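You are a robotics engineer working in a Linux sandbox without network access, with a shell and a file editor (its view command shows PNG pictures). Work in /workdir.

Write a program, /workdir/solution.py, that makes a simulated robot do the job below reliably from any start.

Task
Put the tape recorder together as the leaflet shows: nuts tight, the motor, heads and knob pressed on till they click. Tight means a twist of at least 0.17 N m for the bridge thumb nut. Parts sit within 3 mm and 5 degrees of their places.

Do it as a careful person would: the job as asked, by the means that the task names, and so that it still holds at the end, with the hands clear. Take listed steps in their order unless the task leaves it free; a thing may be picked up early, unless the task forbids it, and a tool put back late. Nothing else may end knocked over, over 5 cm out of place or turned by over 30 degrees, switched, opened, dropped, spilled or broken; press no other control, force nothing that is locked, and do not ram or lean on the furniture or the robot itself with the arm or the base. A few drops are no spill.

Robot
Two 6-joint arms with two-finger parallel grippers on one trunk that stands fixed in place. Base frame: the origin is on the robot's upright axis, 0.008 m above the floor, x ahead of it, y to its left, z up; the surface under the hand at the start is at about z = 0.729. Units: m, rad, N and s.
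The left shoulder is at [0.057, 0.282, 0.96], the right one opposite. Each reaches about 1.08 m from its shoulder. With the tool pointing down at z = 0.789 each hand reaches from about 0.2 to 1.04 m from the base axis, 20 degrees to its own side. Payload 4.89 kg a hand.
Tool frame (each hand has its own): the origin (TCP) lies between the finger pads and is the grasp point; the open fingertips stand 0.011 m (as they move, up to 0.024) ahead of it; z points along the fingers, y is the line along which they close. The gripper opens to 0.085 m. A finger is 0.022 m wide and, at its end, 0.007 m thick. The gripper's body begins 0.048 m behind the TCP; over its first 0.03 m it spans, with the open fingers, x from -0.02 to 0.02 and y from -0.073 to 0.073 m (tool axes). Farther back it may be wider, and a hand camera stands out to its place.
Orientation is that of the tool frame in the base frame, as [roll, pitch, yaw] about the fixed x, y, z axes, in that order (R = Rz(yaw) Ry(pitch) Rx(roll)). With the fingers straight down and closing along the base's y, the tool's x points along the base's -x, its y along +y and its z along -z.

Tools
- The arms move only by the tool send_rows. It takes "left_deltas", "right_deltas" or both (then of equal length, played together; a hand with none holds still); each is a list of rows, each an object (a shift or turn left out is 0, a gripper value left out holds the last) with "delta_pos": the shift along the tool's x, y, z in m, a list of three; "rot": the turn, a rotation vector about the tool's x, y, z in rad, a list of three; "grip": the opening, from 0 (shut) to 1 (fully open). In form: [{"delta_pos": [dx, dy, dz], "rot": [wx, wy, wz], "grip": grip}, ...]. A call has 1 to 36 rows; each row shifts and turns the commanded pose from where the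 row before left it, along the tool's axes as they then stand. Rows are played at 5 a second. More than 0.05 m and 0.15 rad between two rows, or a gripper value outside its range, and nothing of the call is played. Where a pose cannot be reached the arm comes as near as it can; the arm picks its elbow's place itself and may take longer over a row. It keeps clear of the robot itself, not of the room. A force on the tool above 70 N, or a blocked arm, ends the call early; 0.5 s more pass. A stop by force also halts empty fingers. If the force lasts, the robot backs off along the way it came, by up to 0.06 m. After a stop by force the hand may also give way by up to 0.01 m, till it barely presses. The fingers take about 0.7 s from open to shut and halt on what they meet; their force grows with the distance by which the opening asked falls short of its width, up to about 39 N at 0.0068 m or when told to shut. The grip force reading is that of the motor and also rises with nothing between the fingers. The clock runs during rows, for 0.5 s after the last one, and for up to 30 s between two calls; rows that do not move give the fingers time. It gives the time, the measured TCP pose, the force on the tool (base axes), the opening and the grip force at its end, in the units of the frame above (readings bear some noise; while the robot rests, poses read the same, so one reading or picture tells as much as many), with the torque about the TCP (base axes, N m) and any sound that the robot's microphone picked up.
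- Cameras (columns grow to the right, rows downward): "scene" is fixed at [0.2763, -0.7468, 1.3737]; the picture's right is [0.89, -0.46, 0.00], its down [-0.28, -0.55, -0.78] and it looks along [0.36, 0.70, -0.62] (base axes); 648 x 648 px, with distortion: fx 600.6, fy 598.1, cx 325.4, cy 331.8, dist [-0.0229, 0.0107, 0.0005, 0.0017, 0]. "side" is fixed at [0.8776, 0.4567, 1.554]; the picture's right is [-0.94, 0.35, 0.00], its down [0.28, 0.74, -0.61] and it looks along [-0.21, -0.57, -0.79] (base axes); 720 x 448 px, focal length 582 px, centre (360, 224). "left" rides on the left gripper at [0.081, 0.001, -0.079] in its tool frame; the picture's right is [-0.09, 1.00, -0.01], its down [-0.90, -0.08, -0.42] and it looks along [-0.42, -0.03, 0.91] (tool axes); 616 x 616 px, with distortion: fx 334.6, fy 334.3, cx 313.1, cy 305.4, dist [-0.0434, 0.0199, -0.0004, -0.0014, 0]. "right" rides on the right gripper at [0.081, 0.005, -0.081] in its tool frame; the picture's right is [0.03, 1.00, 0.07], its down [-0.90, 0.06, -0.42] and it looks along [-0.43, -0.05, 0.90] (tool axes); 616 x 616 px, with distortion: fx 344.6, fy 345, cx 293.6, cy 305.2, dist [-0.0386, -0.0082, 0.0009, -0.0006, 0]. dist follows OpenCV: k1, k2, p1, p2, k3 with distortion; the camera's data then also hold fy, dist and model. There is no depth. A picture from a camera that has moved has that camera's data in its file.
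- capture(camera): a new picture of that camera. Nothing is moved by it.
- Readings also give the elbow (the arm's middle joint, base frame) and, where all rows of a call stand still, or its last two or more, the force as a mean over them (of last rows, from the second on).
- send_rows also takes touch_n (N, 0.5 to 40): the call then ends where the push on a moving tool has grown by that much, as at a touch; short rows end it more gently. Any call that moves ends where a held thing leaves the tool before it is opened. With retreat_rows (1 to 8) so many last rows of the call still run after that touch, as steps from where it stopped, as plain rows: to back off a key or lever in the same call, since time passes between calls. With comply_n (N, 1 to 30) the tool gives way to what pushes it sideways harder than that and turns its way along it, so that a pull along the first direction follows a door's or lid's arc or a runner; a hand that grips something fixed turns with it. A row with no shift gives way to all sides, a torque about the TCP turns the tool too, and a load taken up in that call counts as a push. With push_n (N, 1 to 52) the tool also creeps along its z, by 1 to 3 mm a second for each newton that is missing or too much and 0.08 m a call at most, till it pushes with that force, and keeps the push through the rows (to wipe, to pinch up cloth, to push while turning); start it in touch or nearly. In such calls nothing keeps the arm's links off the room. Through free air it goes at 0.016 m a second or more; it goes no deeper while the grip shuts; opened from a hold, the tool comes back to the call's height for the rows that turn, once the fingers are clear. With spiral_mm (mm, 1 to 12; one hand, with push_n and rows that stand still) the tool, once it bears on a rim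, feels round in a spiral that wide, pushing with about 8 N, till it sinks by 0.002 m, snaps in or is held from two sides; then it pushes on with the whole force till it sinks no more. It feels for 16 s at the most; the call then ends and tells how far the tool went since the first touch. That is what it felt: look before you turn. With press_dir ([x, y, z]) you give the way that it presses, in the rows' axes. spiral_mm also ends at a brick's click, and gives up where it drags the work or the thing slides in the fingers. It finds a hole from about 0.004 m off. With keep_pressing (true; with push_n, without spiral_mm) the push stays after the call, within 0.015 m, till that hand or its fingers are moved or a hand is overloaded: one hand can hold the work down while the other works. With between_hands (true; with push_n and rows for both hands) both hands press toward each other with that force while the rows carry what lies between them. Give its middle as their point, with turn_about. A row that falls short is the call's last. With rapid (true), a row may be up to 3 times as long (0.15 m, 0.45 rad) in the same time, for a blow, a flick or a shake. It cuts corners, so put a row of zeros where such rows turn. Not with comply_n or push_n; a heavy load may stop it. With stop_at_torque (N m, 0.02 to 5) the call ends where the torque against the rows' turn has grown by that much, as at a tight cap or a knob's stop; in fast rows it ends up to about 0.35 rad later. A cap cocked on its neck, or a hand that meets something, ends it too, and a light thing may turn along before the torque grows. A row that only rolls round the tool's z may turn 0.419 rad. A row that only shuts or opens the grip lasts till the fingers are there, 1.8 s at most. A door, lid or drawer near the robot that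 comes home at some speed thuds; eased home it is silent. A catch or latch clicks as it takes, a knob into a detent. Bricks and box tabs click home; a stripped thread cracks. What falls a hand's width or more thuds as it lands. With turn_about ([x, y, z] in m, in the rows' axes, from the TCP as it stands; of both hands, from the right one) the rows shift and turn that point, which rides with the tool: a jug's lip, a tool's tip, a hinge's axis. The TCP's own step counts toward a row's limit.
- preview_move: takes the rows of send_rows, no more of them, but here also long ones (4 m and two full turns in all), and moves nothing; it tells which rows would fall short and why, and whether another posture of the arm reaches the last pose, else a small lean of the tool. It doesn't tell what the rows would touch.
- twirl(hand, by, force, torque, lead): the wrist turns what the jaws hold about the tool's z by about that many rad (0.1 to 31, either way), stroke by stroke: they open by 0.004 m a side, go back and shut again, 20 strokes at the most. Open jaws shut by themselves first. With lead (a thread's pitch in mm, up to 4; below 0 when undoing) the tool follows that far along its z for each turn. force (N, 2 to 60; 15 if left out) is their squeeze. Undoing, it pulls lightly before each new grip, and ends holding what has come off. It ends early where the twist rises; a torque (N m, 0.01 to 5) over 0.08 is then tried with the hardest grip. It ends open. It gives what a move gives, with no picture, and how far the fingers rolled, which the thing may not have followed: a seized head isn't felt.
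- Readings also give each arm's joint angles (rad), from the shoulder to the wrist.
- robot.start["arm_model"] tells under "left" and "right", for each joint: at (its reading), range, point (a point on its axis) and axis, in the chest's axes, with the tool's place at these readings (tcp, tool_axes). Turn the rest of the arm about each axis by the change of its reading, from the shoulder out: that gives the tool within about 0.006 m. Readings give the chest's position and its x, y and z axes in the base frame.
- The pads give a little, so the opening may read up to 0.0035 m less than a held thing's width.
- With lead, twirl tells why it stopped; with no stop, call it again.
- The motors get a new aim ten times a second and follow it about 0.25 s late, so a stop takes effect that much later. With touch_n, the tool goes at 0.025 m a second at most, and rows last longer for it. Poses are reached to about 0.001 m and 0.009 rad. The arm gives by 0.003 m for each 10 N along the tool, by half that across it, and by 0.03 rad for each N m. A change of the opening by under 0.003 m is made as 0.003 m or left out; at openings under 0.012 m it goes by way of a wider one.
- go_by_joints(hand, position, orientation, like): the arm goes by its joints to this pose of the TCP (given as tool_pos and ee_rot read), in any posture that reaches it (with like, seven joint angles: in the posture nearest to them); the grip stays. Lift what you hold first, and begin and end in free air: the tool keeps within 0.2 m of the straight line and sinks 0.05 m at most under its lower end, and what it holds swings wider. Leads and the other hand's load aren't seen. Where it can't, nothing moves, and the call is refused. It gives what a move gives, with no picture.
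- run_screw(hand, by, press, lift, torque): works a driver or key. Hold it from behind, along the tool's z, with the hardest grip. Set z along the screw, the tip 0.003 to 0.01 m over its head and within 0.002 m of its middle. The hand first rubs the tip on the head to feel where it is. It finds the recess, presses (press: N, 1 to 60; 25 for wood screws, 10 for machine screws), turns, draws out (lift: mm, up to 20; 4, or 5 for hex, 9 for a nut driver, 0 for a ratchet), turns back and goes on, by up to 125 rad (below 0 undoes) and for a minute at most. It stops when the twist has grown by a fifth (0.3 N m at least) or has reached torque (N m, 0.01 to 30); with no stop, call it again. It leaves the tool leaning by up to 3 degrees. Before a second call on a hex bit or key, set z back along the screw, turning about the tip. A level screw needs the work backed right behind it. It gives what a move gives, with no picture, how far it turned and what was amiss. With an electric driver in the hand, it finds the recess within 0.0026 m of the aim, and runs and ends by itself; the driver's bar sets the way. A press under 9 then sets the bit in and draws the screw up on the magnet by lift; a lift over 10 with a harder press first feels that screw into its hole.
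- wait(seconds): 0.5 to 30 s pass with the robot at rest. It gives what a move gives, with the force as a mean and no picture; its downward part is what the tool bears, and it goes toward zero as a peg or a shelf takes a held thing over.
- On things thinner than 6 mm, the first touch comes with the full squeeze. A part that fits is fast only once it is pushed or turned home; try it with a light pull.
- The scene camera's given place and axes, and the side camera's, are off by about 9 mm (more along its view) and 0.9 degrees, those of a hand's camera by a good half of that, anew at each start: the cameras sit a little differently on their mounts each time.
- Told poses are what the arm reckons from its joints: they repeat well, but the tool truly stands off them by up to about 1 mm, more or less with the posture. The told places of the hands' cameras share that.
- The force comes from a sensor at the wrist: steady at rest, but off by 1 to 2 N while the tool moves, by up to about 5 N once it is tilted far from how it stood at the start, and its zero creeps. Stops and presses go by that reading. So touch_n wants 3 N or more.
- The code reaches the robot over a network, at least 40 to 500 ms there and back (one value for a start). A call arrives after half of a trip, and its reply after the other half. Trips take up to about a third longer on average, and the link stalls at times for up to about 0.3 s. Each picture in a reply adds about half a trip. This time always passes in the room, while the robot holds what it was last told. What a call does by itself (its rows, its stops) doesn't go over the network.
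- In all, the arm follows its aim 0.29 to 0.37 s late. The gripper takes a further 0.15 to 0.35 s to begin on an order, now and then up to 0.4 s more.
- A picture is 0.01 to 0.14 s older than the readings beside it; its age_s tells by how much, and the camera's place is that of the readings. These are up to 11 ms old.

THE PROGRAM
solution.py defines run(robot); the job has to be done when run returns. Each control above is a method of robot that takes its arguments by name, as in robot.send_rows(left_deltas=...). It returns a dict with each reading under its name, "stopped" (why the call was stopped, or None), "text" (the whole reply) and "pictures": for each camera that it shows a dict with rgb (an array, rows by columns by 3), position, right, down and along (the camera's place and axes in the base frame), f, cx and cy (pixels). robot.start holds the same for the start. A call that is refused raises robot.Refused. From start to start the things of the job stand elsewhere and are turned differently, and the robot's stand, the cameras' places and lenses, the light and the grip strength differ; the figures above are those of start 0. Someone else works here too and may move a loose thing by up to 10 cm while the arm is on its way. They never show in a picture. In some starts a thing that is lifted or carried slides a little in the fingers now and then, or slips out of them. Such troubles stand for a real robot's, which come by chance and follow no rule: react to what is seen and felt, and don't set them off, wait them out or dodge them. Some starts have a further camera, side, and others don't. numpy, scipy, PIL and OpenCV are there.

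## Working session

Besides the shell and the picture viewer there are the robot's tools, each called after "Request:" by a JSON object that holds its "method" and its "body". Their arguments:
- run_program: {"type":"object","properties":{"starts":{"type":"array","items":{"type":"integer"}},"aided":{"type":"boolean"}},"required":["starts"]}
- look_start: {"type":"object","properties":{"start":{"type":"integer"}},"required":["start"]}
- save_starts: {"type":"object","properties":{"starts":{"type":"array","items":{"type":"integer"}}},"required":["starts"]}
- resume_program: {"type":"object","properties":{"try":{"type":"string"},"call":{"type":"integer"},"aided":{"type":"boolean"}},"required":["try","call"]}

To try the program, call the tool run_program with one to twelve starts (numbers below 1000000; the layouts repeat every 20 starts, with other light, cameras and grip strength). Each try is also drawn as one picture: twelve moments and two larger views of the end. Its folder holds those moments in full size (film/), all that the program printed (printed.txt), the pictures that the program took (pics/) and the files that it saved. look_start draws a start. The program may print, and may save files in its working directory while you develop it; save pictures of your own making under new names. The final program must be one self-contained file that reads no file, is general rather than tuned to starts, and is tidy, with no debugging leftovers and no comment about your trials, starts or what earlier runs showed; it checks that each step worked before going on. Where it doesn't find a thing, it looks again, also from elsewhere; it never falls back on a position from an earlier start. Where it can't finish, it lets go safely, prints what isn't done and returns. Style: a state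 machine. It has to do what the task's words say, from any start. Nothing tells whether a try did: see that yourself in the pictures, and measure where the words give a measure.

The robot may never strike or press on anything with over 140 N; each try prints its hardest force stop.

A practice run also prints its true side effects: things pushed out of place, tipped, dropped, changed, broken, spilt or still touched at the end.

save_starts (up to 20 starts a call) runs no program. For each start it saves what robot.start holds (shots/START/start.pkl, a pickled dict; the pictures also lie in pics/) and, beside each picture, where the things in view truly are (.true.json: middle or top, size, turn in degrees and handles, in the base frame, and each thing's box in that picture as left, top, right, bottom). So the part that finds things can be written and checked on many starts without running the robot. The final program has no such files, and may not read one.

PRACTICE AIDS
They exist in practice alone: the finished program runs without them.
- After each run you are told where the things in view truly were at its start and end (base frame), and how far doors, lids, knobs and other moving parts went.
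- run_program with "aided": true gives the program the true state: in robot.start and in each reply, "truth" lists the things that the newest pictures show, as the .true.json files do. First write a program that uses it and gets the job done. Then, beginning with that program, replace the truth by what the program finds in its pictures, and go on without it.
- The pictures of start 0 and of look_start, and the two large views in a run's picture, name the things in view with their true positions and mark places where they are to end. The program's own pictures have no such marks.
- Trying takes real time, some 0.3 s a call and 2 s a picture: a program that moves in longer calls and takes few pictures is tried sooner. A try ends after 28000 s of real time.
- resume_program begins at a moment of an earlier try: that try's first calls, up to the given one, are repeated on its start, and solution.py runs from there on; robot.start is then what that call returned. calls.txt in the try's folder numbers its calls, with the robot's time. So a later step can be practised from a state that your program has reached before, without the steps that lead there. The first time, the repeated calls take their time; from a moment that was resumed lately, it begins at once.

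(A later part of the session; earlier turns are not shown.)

```bash
cd /workdir && wc -l parts/* && cat parts/70_job.py
```

```text
   89 parts/10_geometry.py
  139 parts/20_shape.py
  124 parts/25_kinds.py
  261 parts/30_vision.py
  134 parts/40_arm.py
  308 parts/45_finding.py
  183 parts/50_bench.py
  254 parts/60_planning.py
  417 parts/70_job.py
 1909 total


# ----------------------------------------------------------------------------------------------------------- the job

CARRY_STEP = 0.015
TRIES_PER_STEP = 20
STUCK = 6  # a pull in N that is more than any part weighs
STROKE = 72 * DEG
SNUG, TIGHT, FIRM = 0.1, 0.22, 0.3  # twists in N m


class State(Enum):
    FIND_CASE = auto()
    CALIBRATE = auto()
    TAKE_STOCK = auto()
    CHOOSE = auto()
    HUNT = auto()
    INSPECT = auto()
    GRASP = auto()
    SET_DOWN = auto()
    AIM = auto()
    INSERT = auto()
    PRESS = auto()
    TIGHTEN = auto()
    CHECK = auto()
    RECOVER = auto()
    LEAVE = auto()
    END = auto()


def viewpoint(place, yaw, lean, distance):
    """The tool pose from which its camera looks at a place from that far."""
    axes = tool_axes(yaw, lean)
    return pose(place - axes @ (np.array([0.081, 0, -0.079]) + distance * np.array([-0.42, 0, 0.91])), axes)


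class Job:
    """The state machine. Each state is the method of its name, and returns the next state."""

    def __init__(self, robot):
        self.robot, self.bench = robot, Bench()
        self.arms = [Arm(robot, side) for side in ('left', 'right')]
        self.arm = self.arms[1]
        self.steps, self.tries = list(LEAFLET), Counter()
        self.views, self.shunned = [], []
        self.part = self.plan = None
        self.spin, self.fastened = 0.0, False

    def run(self):
        state = State.FIND_CASE
        while state is not State.END:
            state = self.advance(state)

    def advance(self, state):
        self.tries[state] += 1
        if self.tries[state] > TRIES_PER_STEP:
            return State.END if state is State.LEAVE else State.LEAVE
        try:
            return getattr(self, state.name.lower())()
        except Slipped:
            self.part.frame = self.arm.tool @ inverse(self.plan.grasp.tool)
            return State.CHECK if self.at_seat else State.HUNT
        except (Blocked, self.robot.Refused):
            return State.LEAVE if state is State.LEAVE else State.RECOVER

    @property
    def step(self):
        return self.steps[0]

    @property
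    def seat(self):
        return self.bench.seat(self.step)

    @property
    def load(self):
        """The held part in the tool's frame, if there is one."""
        return self.part.at(inverse(self.plan.grasp.tool)) if self.arm.held_gap else None

    @property
    def at_seat(self):
        return apart(self.part.middle, self.seat[:3, 3]) < 0.01

    @property
    def planner(self):
        seat = shifted(self.seat, UP * self.step.slide * self.part.shape.size)
        return Planner(self.bench, self.arms, self.part, seat)

    def above_seat(self, height):
        """The tool pose that holds the part at a height above its seat."""
        return shifted(spun(self.seat, self.spin), UP * height) @ self.plan.grasp.tool

    # ------------------------------------------------------------------------------------------- moving and looking

    def use(self, arm):
        if arm is not self.arm:
            self.go(self.arm.parking)
            self.arm = arm

    def go(self, goal, gap=None):
        """Goes up, across and gently down to the goal; slowly, if the hand holds something."""
        arm = self.arm
        way = Room(self.bench, self.load and self.part).way(arm, goal, hand_shape(round(max(arm.gap, gap or 0), 2)), self.load)
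        if not (arm.move(way[0], step=CARRY_STEP) and arm.move(*way[1:], step=CARRY_STEP if self.load else ROW_STEP, gap=gap)
                and (way[-1][2, 3] < goal[2, 3] + 0.001 or arm.move(goal, step=0.005, touch_n=7))
                and np.linalg.norm((arm.tool - goal)[:3, 3]) < 0.01):
            raise Blocked

    def look_from(self, tool):
        while self.arm.strain(tool) > 0.8 and apart(tool[:3, 3], self.arm.base) > 0.5:
            tool = shifted(tool, unit((self.arm.base - tool[:3, 3]) * (1, 1, 0)) * 0.01)
        self.go(tool, FULL_GAP)
        return self.arm.look()

    def look_around(self, middle):
        """Pictures of the side of the mat that belongs to the arm in use."""
        shifts = np.array([(-0.17, 0.09, 0.19), (-0.17, 0.29, 0.19), (0, 0.29, 0.24), (0.1, 0.25, 0.32)])
        return [self.look_from(pose(middle + shift * (1, self.arm.sign, 1), tool_axes(0))) for shift in shifts]

    def look_at(self, thing, distance, count=2):
        """Pictures of a thing from different sides."""
        room, views, others = Room(self.bench), [], [other for other in self.bench.assembly if other is not thing]
        stands = list(itertools.product(full_circle(24), (20 * DEG, 0, 35 * DEG, -20 * DEG)))
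        tools = [room.raised(viewpoint(thing.middle, yaw, lean, distance)) for yaw, lean in stands]
        hidden = [1 - in_sight(thing.corners[::8] + UP * 0.003, apply(tool, (0.081, 0, -0.079)), others).mean()
                  for tool in tools]
        yaws, leans = np.transpose(stands)
        costs = 4 * np.array(hidden) + 1.5 * np.abs(leans - 20 * DEG)
        for _ in range(count):
            index = room.easiest(self.arm, tools, hand_shape(FULL_GAP), costs)[1]
            if index is not None:
                views.append(self.look_from(tools[index]))
                costs += 2 * np.maximum(np.cos(yaws - yaws[index]) + 0.3, 0)
        return views

    def nearest_arm(self, place):
        return min(self.arms, key=lambda arm: apart(arm.base, place) + 0.1 * (arm is not self.arm))

    def push(self, forces):
        """Pushes down harder and harder till it clicks, then eases off."""
        arm = self.arm
        for force in forces:
            arm.send([STILL] * 4, push_n=force, press_dir=(-arm.tool[2, :3]).tolist())
            if arm.clicked or arm.stopped:
                break
        arm.lift(max(arm.force[2], 0) * 0.5 * MM)

    # --------------------------------------------------------------------------------------------------- the states

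    def find_case(self):
        turn_number = self.tries[State.FIND_CASE] - 1
        place = WORK_MIDDLE + (-0.1, 0.15, 0.34) + (0.07 * COMPASS[5 * turn_number % 16] if turn_number else 0)
        self.views = []
        for arm in self.arms:
            self.use(arm)
            self.views.append(self.look_from(pose(place * (1, arm.sign, 1), tool_axes(0))))
            learn_mat_colour(arm, self.views, self.bench.level)
        case, scale = find_case(self.views, WORK_MIDDLE, 0.33, np.arange(0.89, 1.12, 0.037))
        if case.score < 0.1:
            return State.FIND_CASE
        self.bench.scale, self.bench.assembly = scale, [case]
        return State.CALIBRATE

    def calibrate(self):
        bench, case, scales = self.bench, self.bench.case, []
        for arm in self.arms[::-1]:
            self.use(arm)
            middle, yaw = case.frame[:3, 3], heading(case.middle - arm.base)
            views = [view for view in self.views if view.arm is arm]
            for axes, distance in ((tool_axes(yaw - 70 * DEG), 0.12), (tool_axes(yaw + 70 * DEG), 0.12),
                                   (tool_axes(yaw, 25 * DEG), 0.15)):
                views.append(self.look_from(pose(middle + UP * 0.03 - axes @ (-0.02, 0, distance), axes)))
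            views += self.look_around(middle)
            case = max((grade(lock_on(case.at(spun(case.frame, angle)), views[3], 0.025, 0.03), views[3:4])
                        for angle in (0, np.pi)), key=lambda each: each.score)
            case, scale = calibrate(arm, views[:5], Thing(CASE, bench.shape(CASE), case.frame), bench.scale)
            learn_mat_colour(arm, views, case.frame[2, 3])
            if grade(case, views).score < 0.2:
                arm.camera_fix = np.eye(4)
                return State.FIND_CASE
            scales.append(scale)
            self.views += views[1:]
        bench.level, bench.scale = case.frame[2, 3], np.mean(scales)
        bench.assembly = [Thing(CASE, bench.shape(CASE), case.frame)]
        return State.TAKE_STOCK

    def take_stock(self):
        """Maps the bench and finds the loose parts; when it comes to this again, it looks from other places."""
        bench, turn_number = self.bench, self.tries[State.TAKE_STOCK]
        again = bench.mat.any()
        if turn_number > 4:
            return State.LEAVE
        if again:
            self.views = []
            for arm in sorted(self.arms, key=lambda arm: arm is not self.arm):
                self.use(arm)
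                self.views += self.look_at(bench.case, 0.28, 3)
                self.views += self.look_around(bench.case.frame[:3, 3] + 0.04 * COMPASS[5 * turn_number % 16])
            bench.track_case(self.views[:3])
        bench.loose = []
        bench.chart(self.views)
        mat = distance_from(bench.mat) < 0.035 * turn_number
        bench.take_stock([step.kind for step in self.steps], self.views, mat)
        if again:
            kind = self.step.kind
            bench.loose = [thing for thing in bench.loose if thing.kind is not kind or thing.score > SURE_SCORE]
            if not any(thing.kind is kind for thing in bench.loose):
                bench.seek(kind, self.views, mat, bench.case.middle)
        return State.CHOOSE

    def choose(self):
        """Takes the next step of the leaflet, and the nearest part for it."""
        if not self.steps:
            return State.LEAVE
        parts = [thing for thing in self.bench.loose if thing.kind is self.step.kind]
        self.part = min(parts, key=lambda part: apart(part.middle, self.seat[:3, 3]), default=None)
        return State.INSPECT if self.part else State.TAKE_STOCK

    def hunt(self):
        """Looks around the place where the part was last known."""
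        bench, lost = self.bench, self.part
        bench.loose.remove(lost)
        self.part = None
        lost.frame[2, 3] = bench.level
        self.views = self.look_at(lost, 0.28, 3)
        bench.track_case(self.views)
        bench.seek(lost.kind, self.views, bench.around(lost.middle, 0.14) & (distance_from(bench.mat) < 0.1), lost.middle)
        return State.CHOOSE

    def inspect(self):
        """Looks closely at the part, and plans its next carry."""
        bench, part = self.bench, self.part
        self.use(self.nearest_arm(part.middle))
        self.views = self.look_at(part, 0.15 + part.shape.extent, 3 if len(part.kind.twins) > 2 else 2)
        seen = locate(part, self.views, bench.assembly)
        if seen.score < (SURE_SCORE if len(self.shunned) % 4 == 3 else 1.2 * LEAST_SCORE):
            bench.decoys.append(part.at(part.frame.copy()))
            return State.HUNT
        part.frame = seen.frame
        self.plan = self.planner.plan(self.arm, self.shunned)
        return State.GRASP if self.plan.arm else State.INSPECT

    def grasp(self):
        part, plan, arm, blockers = self.part, self.plan, self.plan.arm, self.bench.assembly
        self.use(arm)
        self.shunned.append(plan.pick)
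        self.spin = heading((inverse(self.seat) @ plan.put @ inverse(plan.grasp.tool))[:3, 0])
        part.frame = plan.pick @ inverse(plan.grasp.tool)
        fingertips = apply(plan.pick, hand_shape(plan.grasp.width).edge_points)[:, 2].min()
        self.go(shifted(plan.pick, UP * (part.corners[:, 2].max() + 0.012 - fingertips)), plan.grasp.width + plan.play)
        views, unloaded = [arm.look(2 * MM)], arm.force[2]
        seen = fit(part.at(part.frame), views, (2, 2, 0.1, 0.3, 0.3, 2), blockers, (5, 4, 3, 2))
        if grade(seen, views, blockers).score < 0.7 * LEAST_SCORE:
            return State.INSPECT
        part.frame, pick = seen.frame, seen.frame @ plan.grasp.tool
        if not arm.move(pick, step=0.005, touch_n=6) and arm.tool[2, 3] > pick[2, 3] + 0.001:
            raise Blocked
        arm.grip(plan.grasp.width - SQUEEZE)
        if not -0.004 < arm.gap - plan.grasp.width < 0.002:
            arm.grip(max(arm.gap, plan.grasp.width) + plan.play)
            return State.INSPECT
        arm.held_gap, error = arm.gap, inverse(pick) @ arm.tool
        plan.grasp.tool = plan.grasp.tool @ pose(error[:3, 3] * (1, 0, 1), turn(turn_vector(error[:3, :3]) * Y))
        arm.lift(0.008, step=0.004)
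        if arm.force[2] < unloaded - STUCK:
            arm.lift(-0.008, step=0.004)
            arm.let_go(PUT_PLAY)
            raise Blocked
        self.shunned.pop()
        return State.AIM if plan.to_seat else State.SET_DOWN

    def set_down(self):
        arm, plan = self.arm, self.plan
        self.go(shifted(plan.put, UP * 0.008))
        arm.sink(plan.put[2, 3] - 0.003, 3, step=0.002)
        self.part.frame = arm.tool @ inverse(plan.grasp.tool)
        arm.let_go(PICK_PLAY)
        return State.INSPECT

    def aim(self):
        """Looks at the seat from two sides, and at how the part sits in the fingers."""
        arm, bench, part, grasp = self.arm, self.bench, self.part, self.plan.grasp
        height = self.step.entry * part.shape.size + 0.009
        room, spins = Room(bench, part), np.array([90, -90, 60, -60, 0]) * DEG
        tools = [room.raised(spun(self.above_seat(height), spin), self.load) for spin in spins]
        index = room.easiest(arm, tools, grasp.hand(0), 2 * np.cos(spins))[1]
        views = []
        for first in (True, False):
            self.go(tools[-1 if index is None else index] if first else self.above_seat(height))
            views.append(arm.look())
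            part.frame = arm.tool @ inverse(grasp.tool)
            views[-1].loads, before = [part.at(part.frame)], self.seat
            if not bench.track_case(views) and not first:
                raise Blocked
            if apart(before[:3, 3], self.seat[:3, 3]) > 0.01:
                return State.AIM
        if self.step.holder is BRIDGE:
            bridge = bench.holder(self.step)
            fit(bridge, views, (1, 1, 0.5, 0.3, 0.3, 1), bench.assembly[bench.assembly.index(bridge) + 1:])
        share, seen = in_fingers(part, views[1])
        if share < 0.17 and not self.tries[State.RECOVER]:
            raise Blocked
        part.frame, grasp.tool = seen.frame, inverse(seen.frame) @ arm.tool
        return State.INSERT

    def insert(self):
        """Lowers the part on to its pin, feeling round for it if need be, and lets go only once it is caught there."""
        arm, step, size = self.arm, self.step, self.part.shape.size
        clicks, home = step.fastening is Fastening.CLICK, self.above_seat(0)[2, 3]
        caught = home + min(0.75 * step.entry, 13) * size
        lowest = home + (step.slide * size or -0.002)
        slack = 0.004 if step.fastening is Fastening.NONE else 9.5 * size
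        arm.clicked = self.fastened = False
        arm.settle(self.above_seat(step.entry * size + 0.003))
        if not any(arm.sink(lowest, 8) < slack for _ in range(3)) and (clicks or arm.tool[2, 3] > caught):
            arm.send([STILL] * 3, push_n=10, spiral_mm=3, press_dir=(-arm.tool[2, :3]).tolist())
            arm.sink(lowest, 8)
        if clicks and not arm.clicked and arm.tool[2, 3] < max(caught, lowest + slack):
            self.push((15, 22, 30))
        if arm.tool[2, 3] > caught and not arm.clicked and arm.lift(0.008, touch_n=STUCK):
            return State.AIM if self.tries[State.INSERT] % 2 else State.RECOVER
        self.part.frame = arm.tool @ inverse(self.plan.grasp.tool)
        arm.let_go(PUT_PLAY)
        self.fastened = step.fastening is Fastening.NONE or arm.clicked
        return State.CHECK

    def press(self):
        """Presses the part home with the shut fingertips."""
        arm, top = self.arm, apply(self.part.frame, UP * self.part.shape.height)
        stands = list(itertools.product(full_circle(24), (0, 15 * DEG, -15 * DEG)))
        tools = [pose(top, tool_axes(yaw, lean)) @ pose((-0.006 * np.sign(lean), 0, -tip_reach(0))) for yaw, lean in stands]
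        tool = tools[Room(self.bench, self.part).easiest(arm, tools, hand_shape(0), [4 * abs(lean) for _, lean in stands])[1] or 0]
        self.go(shifted(tool, UP * 0.008), 0.0)
        arm.sink(tool[2, 3] - 0.004, 4)
        self.push((15, 25, 35, 50))
        self.fastened = arm.clicked or self.tries[State.PRESS] > 1
        return State.CHECK

    def tighten(self):
        """Runs the nut down in strokes that keep the fingers off the pin beside it, then twists it tight."""
        arm, width = self.arm, 2 * self.part.shape.radius
        place = apply(self.seat, UP * (7.5 * self.bench.scale * MM + tip_reach(width)))
        pins = [self.bench.seat(step)[:3, 3] - place for step in LEAFLET if step.kind is GUIDE]
        tools = [pose(place, tool_axes(heading(min(pins, key=np.linalg.norm)) + flip)) for flip in (0, np.pi)]
        arm, middle = min(itertools.product(self.arms, tools), key=lambda choice: (choice[0] is not arm) + sum(
            choice[0].effort(spun(choice[1], side * STROKE / 2)) for side in (-1, 0, 1)))
        self.use(arm)
        start = spun(middle, STROKE / 2)

        def twist(torque):
            arm.grip(width + 0.006)
            arm.move(start)
            arm.grip(0)
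            arm.send(roll_rows(0.72, ROWS_PER_CALL), stop_at_torque=torque)
            return 'torque' in arm.stopped

        self.go(start, width + 0.006)
        for _ in range(45):
            back = wrapped(tool_yaw(arm.tool) - tool_yaw(start))
            arm.send([grip_row(width + 0.006), *roll_rows(back, 4), STILL, grip_row(width - 0.002), *roll_rows(STROKE, 4)],
                     stop_at_torque=SNUG)
            self.fastened = bool(arm.stopped) and twist(TIGHT)
            if self.fastened:
                twist(FIRM)
                twist(FIRM)
                break
        arm.grip(width + 0.006)
        return State.CHECK

    def check(self):
        """Looks whether the part is on its pin, and how far down."""
        bench, part, step = self.bench, self.part, self.step
        self.views = self.look_at(part.at(self.seat), 0.13 + part.shape.extent)
        bench.track_case(self.views, [part.at(self.seat)])
        lifts = np.arange(0, step.entry + 2, 1.5) * bench.scale * MM
        seen = max((grade(part.at(shifted(self.seat, UP * lift)), self.views, bench.assembly) for lift in lifts),
                   key=lambda each: each.score)
        grade(fit(seen, self.views, (0.7, 0.7, 1.5, 2, 2, 3), bench.assembly), self.views, bench.assembly)
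        if seen.score < 0.5 * LEAST_SCORE:
            return State.HUNT
        part.frame = seen.frame
        short = np.linalg.norm(seen.middle - part.at(self.seat).middle)
        home = short < 0.0025 and seen.tilt < 4 * DEG
        if step.fastening is not Fastening.NONE and not (home and self.fastened) and short < 0.009:
            return State.PRESS if step.fastening is Fastening.CLICK else State.TIGHTEN
        if not home:
            return State.INSPECT
        bench.loose.remove(part)
        bench.assembly.append(part)
        self.steps.pop(0)
        self.part, self.shunned, self.tries, self.fastened = None, [], Counter(), False
        return State.CHOOSE

    def recover(self):
        """Backs off from what the hand met; a held part is set down to be taken anew."""
        arm = self.arm
        arm.lift(0.02)
        if not self.bench.mat.any():
            return State.FIND_CASE
        if arm.held_gap:
            self.bench.bare &= ~self.bench.around(arm.tool[:3, 3], 0.02)
            self.plan.put = self.planner.set_down(arm, self.plan.grasp)[1]
            self.plan.put = self.plan.pick if self.plan.put is None else self.plan.put
            return State.SET_DOWN
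        return State.CHOOSE if not self.part else State.CHECK if self.at_seat else State.INSPECT

    def leave(self):
        if self.steps and self.tries[State.LEAVE] == 1:
            print('Not fitted:', ', '.join(step.kind.name for step in self.steps))
        if self.arm.held_gap:
            self.plan.put = self.plan.pick
            self.set_down()
        self.go(self.arm.parking, FULL_GAP)
        return State.END


def run(robot):
    Job(robot).run()
```

```bash
cd /workdir && cat parts/40_arm.py parts/50_bench.py
```

```text
# -------------------------------------------------------------------------------------------------------------- arms

ROW_STEP, ROW_TURN, ROWS_PER_CALL = 0.045, 0.14, 36
FULL_GAP = 0.085
SQUEEZE = 0.009  # how far the opening asked falls short of a width for the full grip
STILL = {'delta_pos': [0, 0, 0]}


class Slipped(Exception):
    """The held part has left the fingers."""


class Blocked(Exception):
    """The hand did not get where it was sent."""


def grip_row(gap):
    return {'grip': float(np.clip(gap / FULL_GAP, 0, 1))}


def roll_rows(angle, count):
    return [{'rot': [0, 0, float(angle / count)]}] * count


class Arm:
    """One arm with its gripper and camera. Each move starts from the measured pose, which takes out earlier errors."""

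    def __init__(self, robot, side):
        self.robot, self.side = robot, side
        self.sign = 1 if side == 'left' else -1
        self.parking = pose((0.4, self.sign * 0.45, 1.035), tool_axes(0))
        self.camera_fix = np.eye(4)
        self.mat_colour = np.full(3, 145.0)
        self.held_gap, self.clicked = None, False
        self.read(robot.start)
        model = robot.start['arm_model'][side]
        points = np.array(model['point']) + robot.start['chest position']
        across = np.array(model['axis'][1])
        self.base = points[0]
        self.upper_arm, self.forearm = (np.linalg.norm(np.cross(points[b] - points[a], across))
                                        for a, b in ((1, 3), (3, 4)))
        self.side_step = (points[6] - points[0]) @ across
        self.wrist_step = abs((points[6] - points[5]) @ model['axis'][5])
        self.hand_length = abs((np.array(model['tcp']) - model['point'][5]) @ model['axis'][6])

    def read(self, reply):
        def reading(name):
            return reply[f'{self.side}_{name}']
        self.tool = pose(reading('tool_pos'), Rotation.from_euler('xyz', reading('ee_rot')).as_matrix())
        self.force, self.gap, self.stopped = np.array(reading('ft_force')), reading('finger_gap'), reply['stopped'] or ''
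        self.clicked |= any(sound in str(reply.get('heard')) for sound in ('snap', 'click'))
        if self.held_gap and ('left the tool' in self.stopped or self.gap < self.held_gap - 0.005):
            self.held_gap = None
            raise Slipped

    def posture(self, tool):
        """The arm's heading and the places of its wrist joints for a tool pose."""
        outer = tool[:3, 3] - self.hand_length * tool[:3, 2]
        way = heading(outer - self.base) - np.arcsin(self.side_step / max(apart(outer, self.base), 0.2))
        across = np.array([-np.sin(way), np.cos(way), 0])
        middle = outer + self.wrist_step * unit(np.cross(across, tool[:3, 2]))
        return way, outer, middle, middle - self.side_step * across

    def roll(self, tool):
        """The hand's turn against the arm's heading, which the last joint has to make."""
        return wrapped(tool_yaw(tool) - self.posture(tool)[0])

    def strain(self, tool):
        """Zero for an easy pose, one at the end of the arm's reach or of its wrist's turn."""
        stretch = np.linalg.norm(self.posture(tool)[3] - self.base)
        far = (stretch - (self.upper_arm + self.forearm - 0.046)) / 0.04
        return max(0.0, far, (0.26 - stretch) / 0.08, (abs(self.roll(tool)) - 120 * DEG) / (40 * DEG))

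    def effort(self, tool):
        """What a pose costs the arm; it likes its own side, and keeps away from where the other hand waits."""
        strain = max(self.strain(tool), 2.0 - apart(self.posture(tool)[1], self.parking[:3, 3] * (1, -1, 1)) / 0.17)
        across = max(0.0, -self.sign * tool[1, 3])
        return np.inf if strain >= 1 else 2 * strain ** 2 + 0.05 * abs(self.roll(tool)) + across

    def route(self, start, goal, step=ROW_STEP):
        """Poses, a row apart, on the straight way; the hand turns the way round that its last joint allows."""
        spin = self.roll(goal) + self.posture(goal)[0] - self.roll(start) - self.posture(start)[0]
        tilt = turn_vector((turn(UP * spin) @ start[:3, :3]).T @ goal[:3, :3])
        shift = goal[:3, 3] - start[:3, 3]
        count = int(np.ceil(max(np.linalg.norm(shift) / step, np.hypot(spin, np.linalg.norm(tilt)) / ROW_TURN, 1)))
        return [pose(start[:3, 3] + shift * part, turn(UP * spin * part) @ start[:3, :3] @ turn(tilt * part))
                for part in np.linspace(0, 1, count + 1)]

    def send(self, rows, **options):
        self.read(self.robot.send_rows(**{f'{self.side}_deltas': rows}, **options))

    def move(self, *goals, step=ROW_STEP, gap=None, **options):
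        """Goes through the goals on straight lines and tells whether it got there without a stop."""
        poses = [self.tool]
        for goal in goals:
            poses += self.route(poses[-1], goal, step)[1:]
        steps = [inverse(before) @ after for before, after in zip(poses, poses[1:])]
        rows = [{'delta_pos': each[:3, 3].tolist(), 'rot': turn_vector(each[:3, :3]).tolist()} for each in steps]
        if gap is not None:
            rows[0].update(grip_row(gap))
        for first in range(0, len(rows), ROWS_PER_CALL):
            self.send(rows[first:first + ROWS_PER_CALL], **options)
            if self.stopped:
                return False
        return True

    def lift(self, height, step=0.01, **options):
        return self.move(shifted(self.tool, UP * height), step=step, **options)

    def sink(self, level, force, step=0.003):
        """Goes straight down to a level, or till it touches; gives how far above the level it stands."""
        self.lift(level - self.tool[2, 3], step, touch_n=force)
        return self.tool[2, 3] - level

    def settle(self, goal):
        """Goes to the goal and takes out what is missing; the arm follows only whole millimetres."""
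        self.move(goal)
        for _ in range(2):
            missing = goal[:3, 3] - self.tool[:3, 3]
            if np.abs(missing[:2]).max() > 0.6 * MM:
                self.move(shifted(self.tool, np.round(missing, 3)))

    def grip(self, gap):
        self.send([grip_row(gap)])

    def let_go(self, play):
        self.held_gap = None
        self.grip(self.gap + play)

    def look(self, finger_margin=4 * MM):
        self.read(self.robot.wait(seconds=0.5))
        return View(self.robot.capture(camera=self.side)['pictures'][self.side], self, finger_margin)


# --------------------------------------------------------------------------------------------------------- the bench

WORK_MIDDLE = np.array([0.72, 0.0, 0.735])  # where the first look is aimed
MAP_CELL, MAP_SPAN = 0.005, 0.7
LEAST_SCORE, SURE_SCORE = 0.18, 0.36


def distance_from(cells):
    return cv2.distanceTransform((~cells).astype(np.uint8), cv2.DIST_L2, 5) * MAP_CELL


class Bench:
    """What is known of the work place: the case, the loose and the fitted parts, the mat and what else stands about."""

    def __init__(self):
        self.level, self.scale = WORK_MIDDLE[2], 1.0
        self.assembly, self.loose, self.decoys = [], [], []
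        self.boards = self.fringes = np.empty((0, 3))
        steps = np.arange(-round(MAP_SPAN / MAP_CELL), round(MAP_SPAN / MAP_CELL) + 1) * MAP_CELL
        self.map_points = WORK_MIDDLE * (1, 1, 0) + steps[:, None, None] * X + steps[:, None] * Y
        self.bare = np.zeros(self.map_points.shape[:2], bool)
        self.mat = self.bare.copy()

    @property
    def case(self):
        return self.assembly[0]

    @property
    def things(self):
        return self.assembly + self.loose

    def shape(self, kind):
        return Shape(kind.pieces, self.scale)

    def holder(self, step):
        return next(thing for thing in self.assembly if thing.kind is step.holder)

    def seat(self, step):
        return self.holder(step).frame @ pose(np.array([*step.place, step.level]) * self.scale * MM)

    def track_case(self, views, blockers=()):
        """Follows the case, which may have shifted, with all that is on it; tells whether the views show it."""
        case = self.case

        def fitted(guess):
            seen = fit(case.at(guess), views, (3, 3, 0.3, 0.1, 0.1, 2), [*self.assembly[1:], *blockers])
            things = [thing.at(seen.frame @ inverse(case.frame) @ thing.frame) for thing in self.assembly]
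            return support(things, views, blockers), things

        def follow(frame):
            frame = pose((*frame[:2, 3], self.level), turn(UP * heading(frame[:3, 0])))
            guesses = [frame @ pose((x, y, 0)) for x, y in itertools.product((0, -0.0025, 0.0025), repeat=2)]
            share, things = max(map(fitted, guesses), key=lambda entry: entry[0])
            found = share > 0.3 and frame[:3, 0] @ case.frame[:3, 0] > 0
            for thing, seen in zip(self.assembly, things if found else ()):
                thing.frame = seen.frame
            return found

        if follow(case.frame):
            return True
        moved = find_case(views, case.frame[:3, 3], 0.13, [self.scale])[0]
        return moved.score > 0.1 and follow(moved.frame)

    def cell(self, place):
        return tuple(np.clip(np.rint((place - self.map_points[0, 0]).T[:2] / MAP_CELL).astype(int), 0, len(self.bare) - 1))

    def around(self, place, radius):
        return np.linalg.norm((self.map_points - place)[..., :2], axis=2) < radius

    def footprints(self, things, margin=0.0):
        covered = np.zeros(self.bare.shape, np.uint8)
        for thing in things:
            cells = (thing.corners - self.map_points[0, 0])[:, 1::-1] / MAP_CELL
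            cv2.fillConvexPoly(covered, cv2.convexHull(np.rint(cells).astype(np.int32)), 1)
        return distance_from(covered > 0) <= margin

    def chart(self, views):
        """Maps the bare stretches of the table, the mat that the case stands on, and the leaflet."""
        points = self.map_points + UP * self.level
        self.bare = self.footprints([self.case], 0.02)
        for view in views:
            colours = cv2.GaussianBlur(view.image / view.arm.mat_colour.astype(np.float32), (0, 0), 1.5)
            _, saturation, brightness = cv2.split(cv2.cvtColor(colours, cv2.COLOR_RGB2HSV))
            slope = np.hypot(*np.gradient(np.log(brightness + 0.15)))
            plain = (saturation < 0.09) & (brightness > 0.45) & (brightness < 1.45) & (slope < FAINT)
            _, labels, sizes, _ = cv2.connectedComponentsWithStats(cv2.erode(plain.astype(np.uint8), np.ones((3, 3))))
            wide = ((sizes[:, cv2.CC_STAT_AREA] > 5000)[labels] & (labels > 0)).astype(np.uint8)
            steep = unit(view.eye - points)[..., 2] > 0.5
            self.bare |= steep & (cv2.remap(wide, view.project(points).astype(np.float32), None, cv2.INTER_NEAREST) > 0)
        open_ground = cv2.morphologyEx(self.bare.astype(np.uint8), cv2.MORPH_OPEN, np.ones((7, 7)))
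        labels = cv2.connectedComponents(open_ground, connectivity=4)[1]
        outline = cv2.minAreaRect(cv2.findNonZero((labels == labels[self.cell(self.case.middle)]).astype(np.uint8)))
        self.mat = cv2.fillConvexPoly(0 * open_ground, np.rint(cv2.boxPoints(outline)).astype(np.int32), 1) > 0
        self.boards, self.fringes = leaning_boards(standing_points(views, self.level), self.level)

    def search(self, kinds, views, region, every_rest):
        """Candidates for the kinds that lie on the table, in a region of the map."""
        shapes, seen = {kind: self.shape(kind) for kind in kinds}, {kind: [] for kind in kinds}
        for stride, group in ((1, [kind for kind in shapes if kind is not BRIDGE]), (2, set(shapes) & {BRIDGE})):
            size = 0.11 * stride
            for tile in np.unique(np.rint(self.map_points[region] / size), axis=0) if group else ():
                place = tile * size + UP * (self.level + 0.01)
                for view in nearest_views(views, place + COMPASS * size / 2.5, 3 * stride):
                    patch = Overhead(view, place, size / 2 + 0.005, 0.05 * stride, (0.8 + 0.2 * stride) * MM, stride)
                    for kind in group:
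                        rests = kind.rests if every_rest else kind.rests[:1]
                        seen[kind] += sightings(patch, kind, shapes[kind], rests, self.level)
        found = []
        for kind, things in seen.items():
            things = [thing for thing in thin_out(things, 40) if region[self.cell(thing.middle)] and self.is_new(thing)]
            things = things[:2] if kind is BRIDGE else [grade(thing, views, self.assembly) for thing in things[:12]]
            found += [refine(thing, views, self.assembly, 1) for thing in thin_out(things, 4) if thing.score > 0.1]
        return sorted(found, key=lambda thing: -thing.score)

    def rummage(self, kind, views, region, start):
        """Candidates for a kind, turned any way and borne by anything, tile by tile from a place outward."""
        shape = self.shape(kind)
        stride, size = (2, 0.15) if shape.extent > 0.03 else (1, 0.09)
        start = np.array([*start[:2], self.level])
        tiles = np.unique(np.rint((self.map_points[region] - start) / size) * (size, size, 0), axis=0)
        for tile, height in itertools.product(sorted(tiles, key=np.linalg.norm), (0.022, 0.06)):
            places = lattice(start + tile + UP * height, (size / 2, size / 2, 0.019), (0.5 + stride) * MM)
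            places = places[region[self.cell(places)]]
            gaps = self.gaps(places, shape.extent)
            places = places[(gaps > 0.0035) & (gaps < shape.extent)]
            near = nearest_views(views, places[::len(places) // 50], 4) if len(places) > 50 else []
            space = near and Space(places, near, shape, (0.8 + 0.2 * stride) * MM, stride)
            if space and any(patch.has(kind.key_paint) for patch in space.patches):
                found = thin_out([space.best(Thing(kind, shape, pose(axes=axes))) for axes in any_turns(kind)], 8)
                for thing in thin_out([grade(thing, views, self.things) for thing in found], 2):
                    if thing.score > 0.08:
                        near = nearest_views(views, thing.corners[::3], 4, self.things)
                        yield refine(propped(thing, near, self.things), views, self.things, 4)

    def gaps(self, points, reach):
        """How far each point is from the table or a known thing, where that is less than the reach."""
        gaps = points[:, 2] - self.level
        for thing in self.things:
            near = np.linalg.norm(points - thing.middle, axis=1) < thing.shape.extent + reach
            gaps[near] = np.minimum(gaps[near], thing.shape.distances(apply(inverse(thing.frame), points[near])).min(axis=1))
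        return gaps

    def take_stock(self, wanted, views, region):
        """Looks for the wanted kinds, one of each entry, and adds what it finds to the loose parts."""
        wanted = list(wanted)
        for thing in self.search(wanted, views, region, False):
            if thing.score > LEAST_SCORE and thing.kind in wanted and self.is_new(thing):
                wanted.remove(thing.kind)
                self.loose.append(thing)
        self.bare |= self.footprints([thing for thing in self.loose if thing.kind is not BRIDGE], 0.011)

    def seek(self, kind, views, region, start):
        """Looks harder for one part, which may lie any way and on anything, and adds it to the loose parts."""
        found = []
        for thing in itertools.chain(self.search([kind], views, region, True), self.rummage(kind, views, region, start)):
            if thing.score > LEAST_SCORE and self.is_new(thing):
                found.append(thing)
                if thing.score > SURE_SCORE:
                    break
        self.loose += thin_out(found, 1)

    def is_new(self, thing):
        """Whether no known thing fills the place that this one needs, and no close look has ruled it out."""
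        for other in self.things:
            small, large = sorted((thing, other), key=lambda each: each.shape.extent)
            depths = large.shape.distances(apply(inverse(large.frame) @ small.frame, small.shape.spots)).min(axis=1)
            if (depths < -0.8 * MM).mean() > 0.2 or np.linalg.norm(thing.middle - other.middle) < 0.009:
                return False
        return not any(decoy.kind is thing.kind and apart(decoy.middle, thing.middle) < 0.005 for decoy in self.decoys)

    def roomy_spots(self, part):
        """Places on the bare mat, well apart, where the part can be set down."""
        others = self.footprints([thing for thing in self.things if thing is not part])
        room = np.minimum(distance_from(others | ~self.bare | ~self.mat), 0.055)
        merit = np.where(room > part.shape.extent + 0.008, room, -1.0) if part.kind is not BRIDGE else room
        merit = merit - 0.04 * np.linalg.norm(self.map_points - (0.6, 0, 0), axis=2)
        spots = []
        while len(spots) < 8 and merit.max() > -0.5:
            spots.append(self.map_points[np.unravel_index(merit.argmax(), merit.shape)] + UP * self.level)
            merit[self.around(spots[-1], 0.07)] = -1
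        return spots
```

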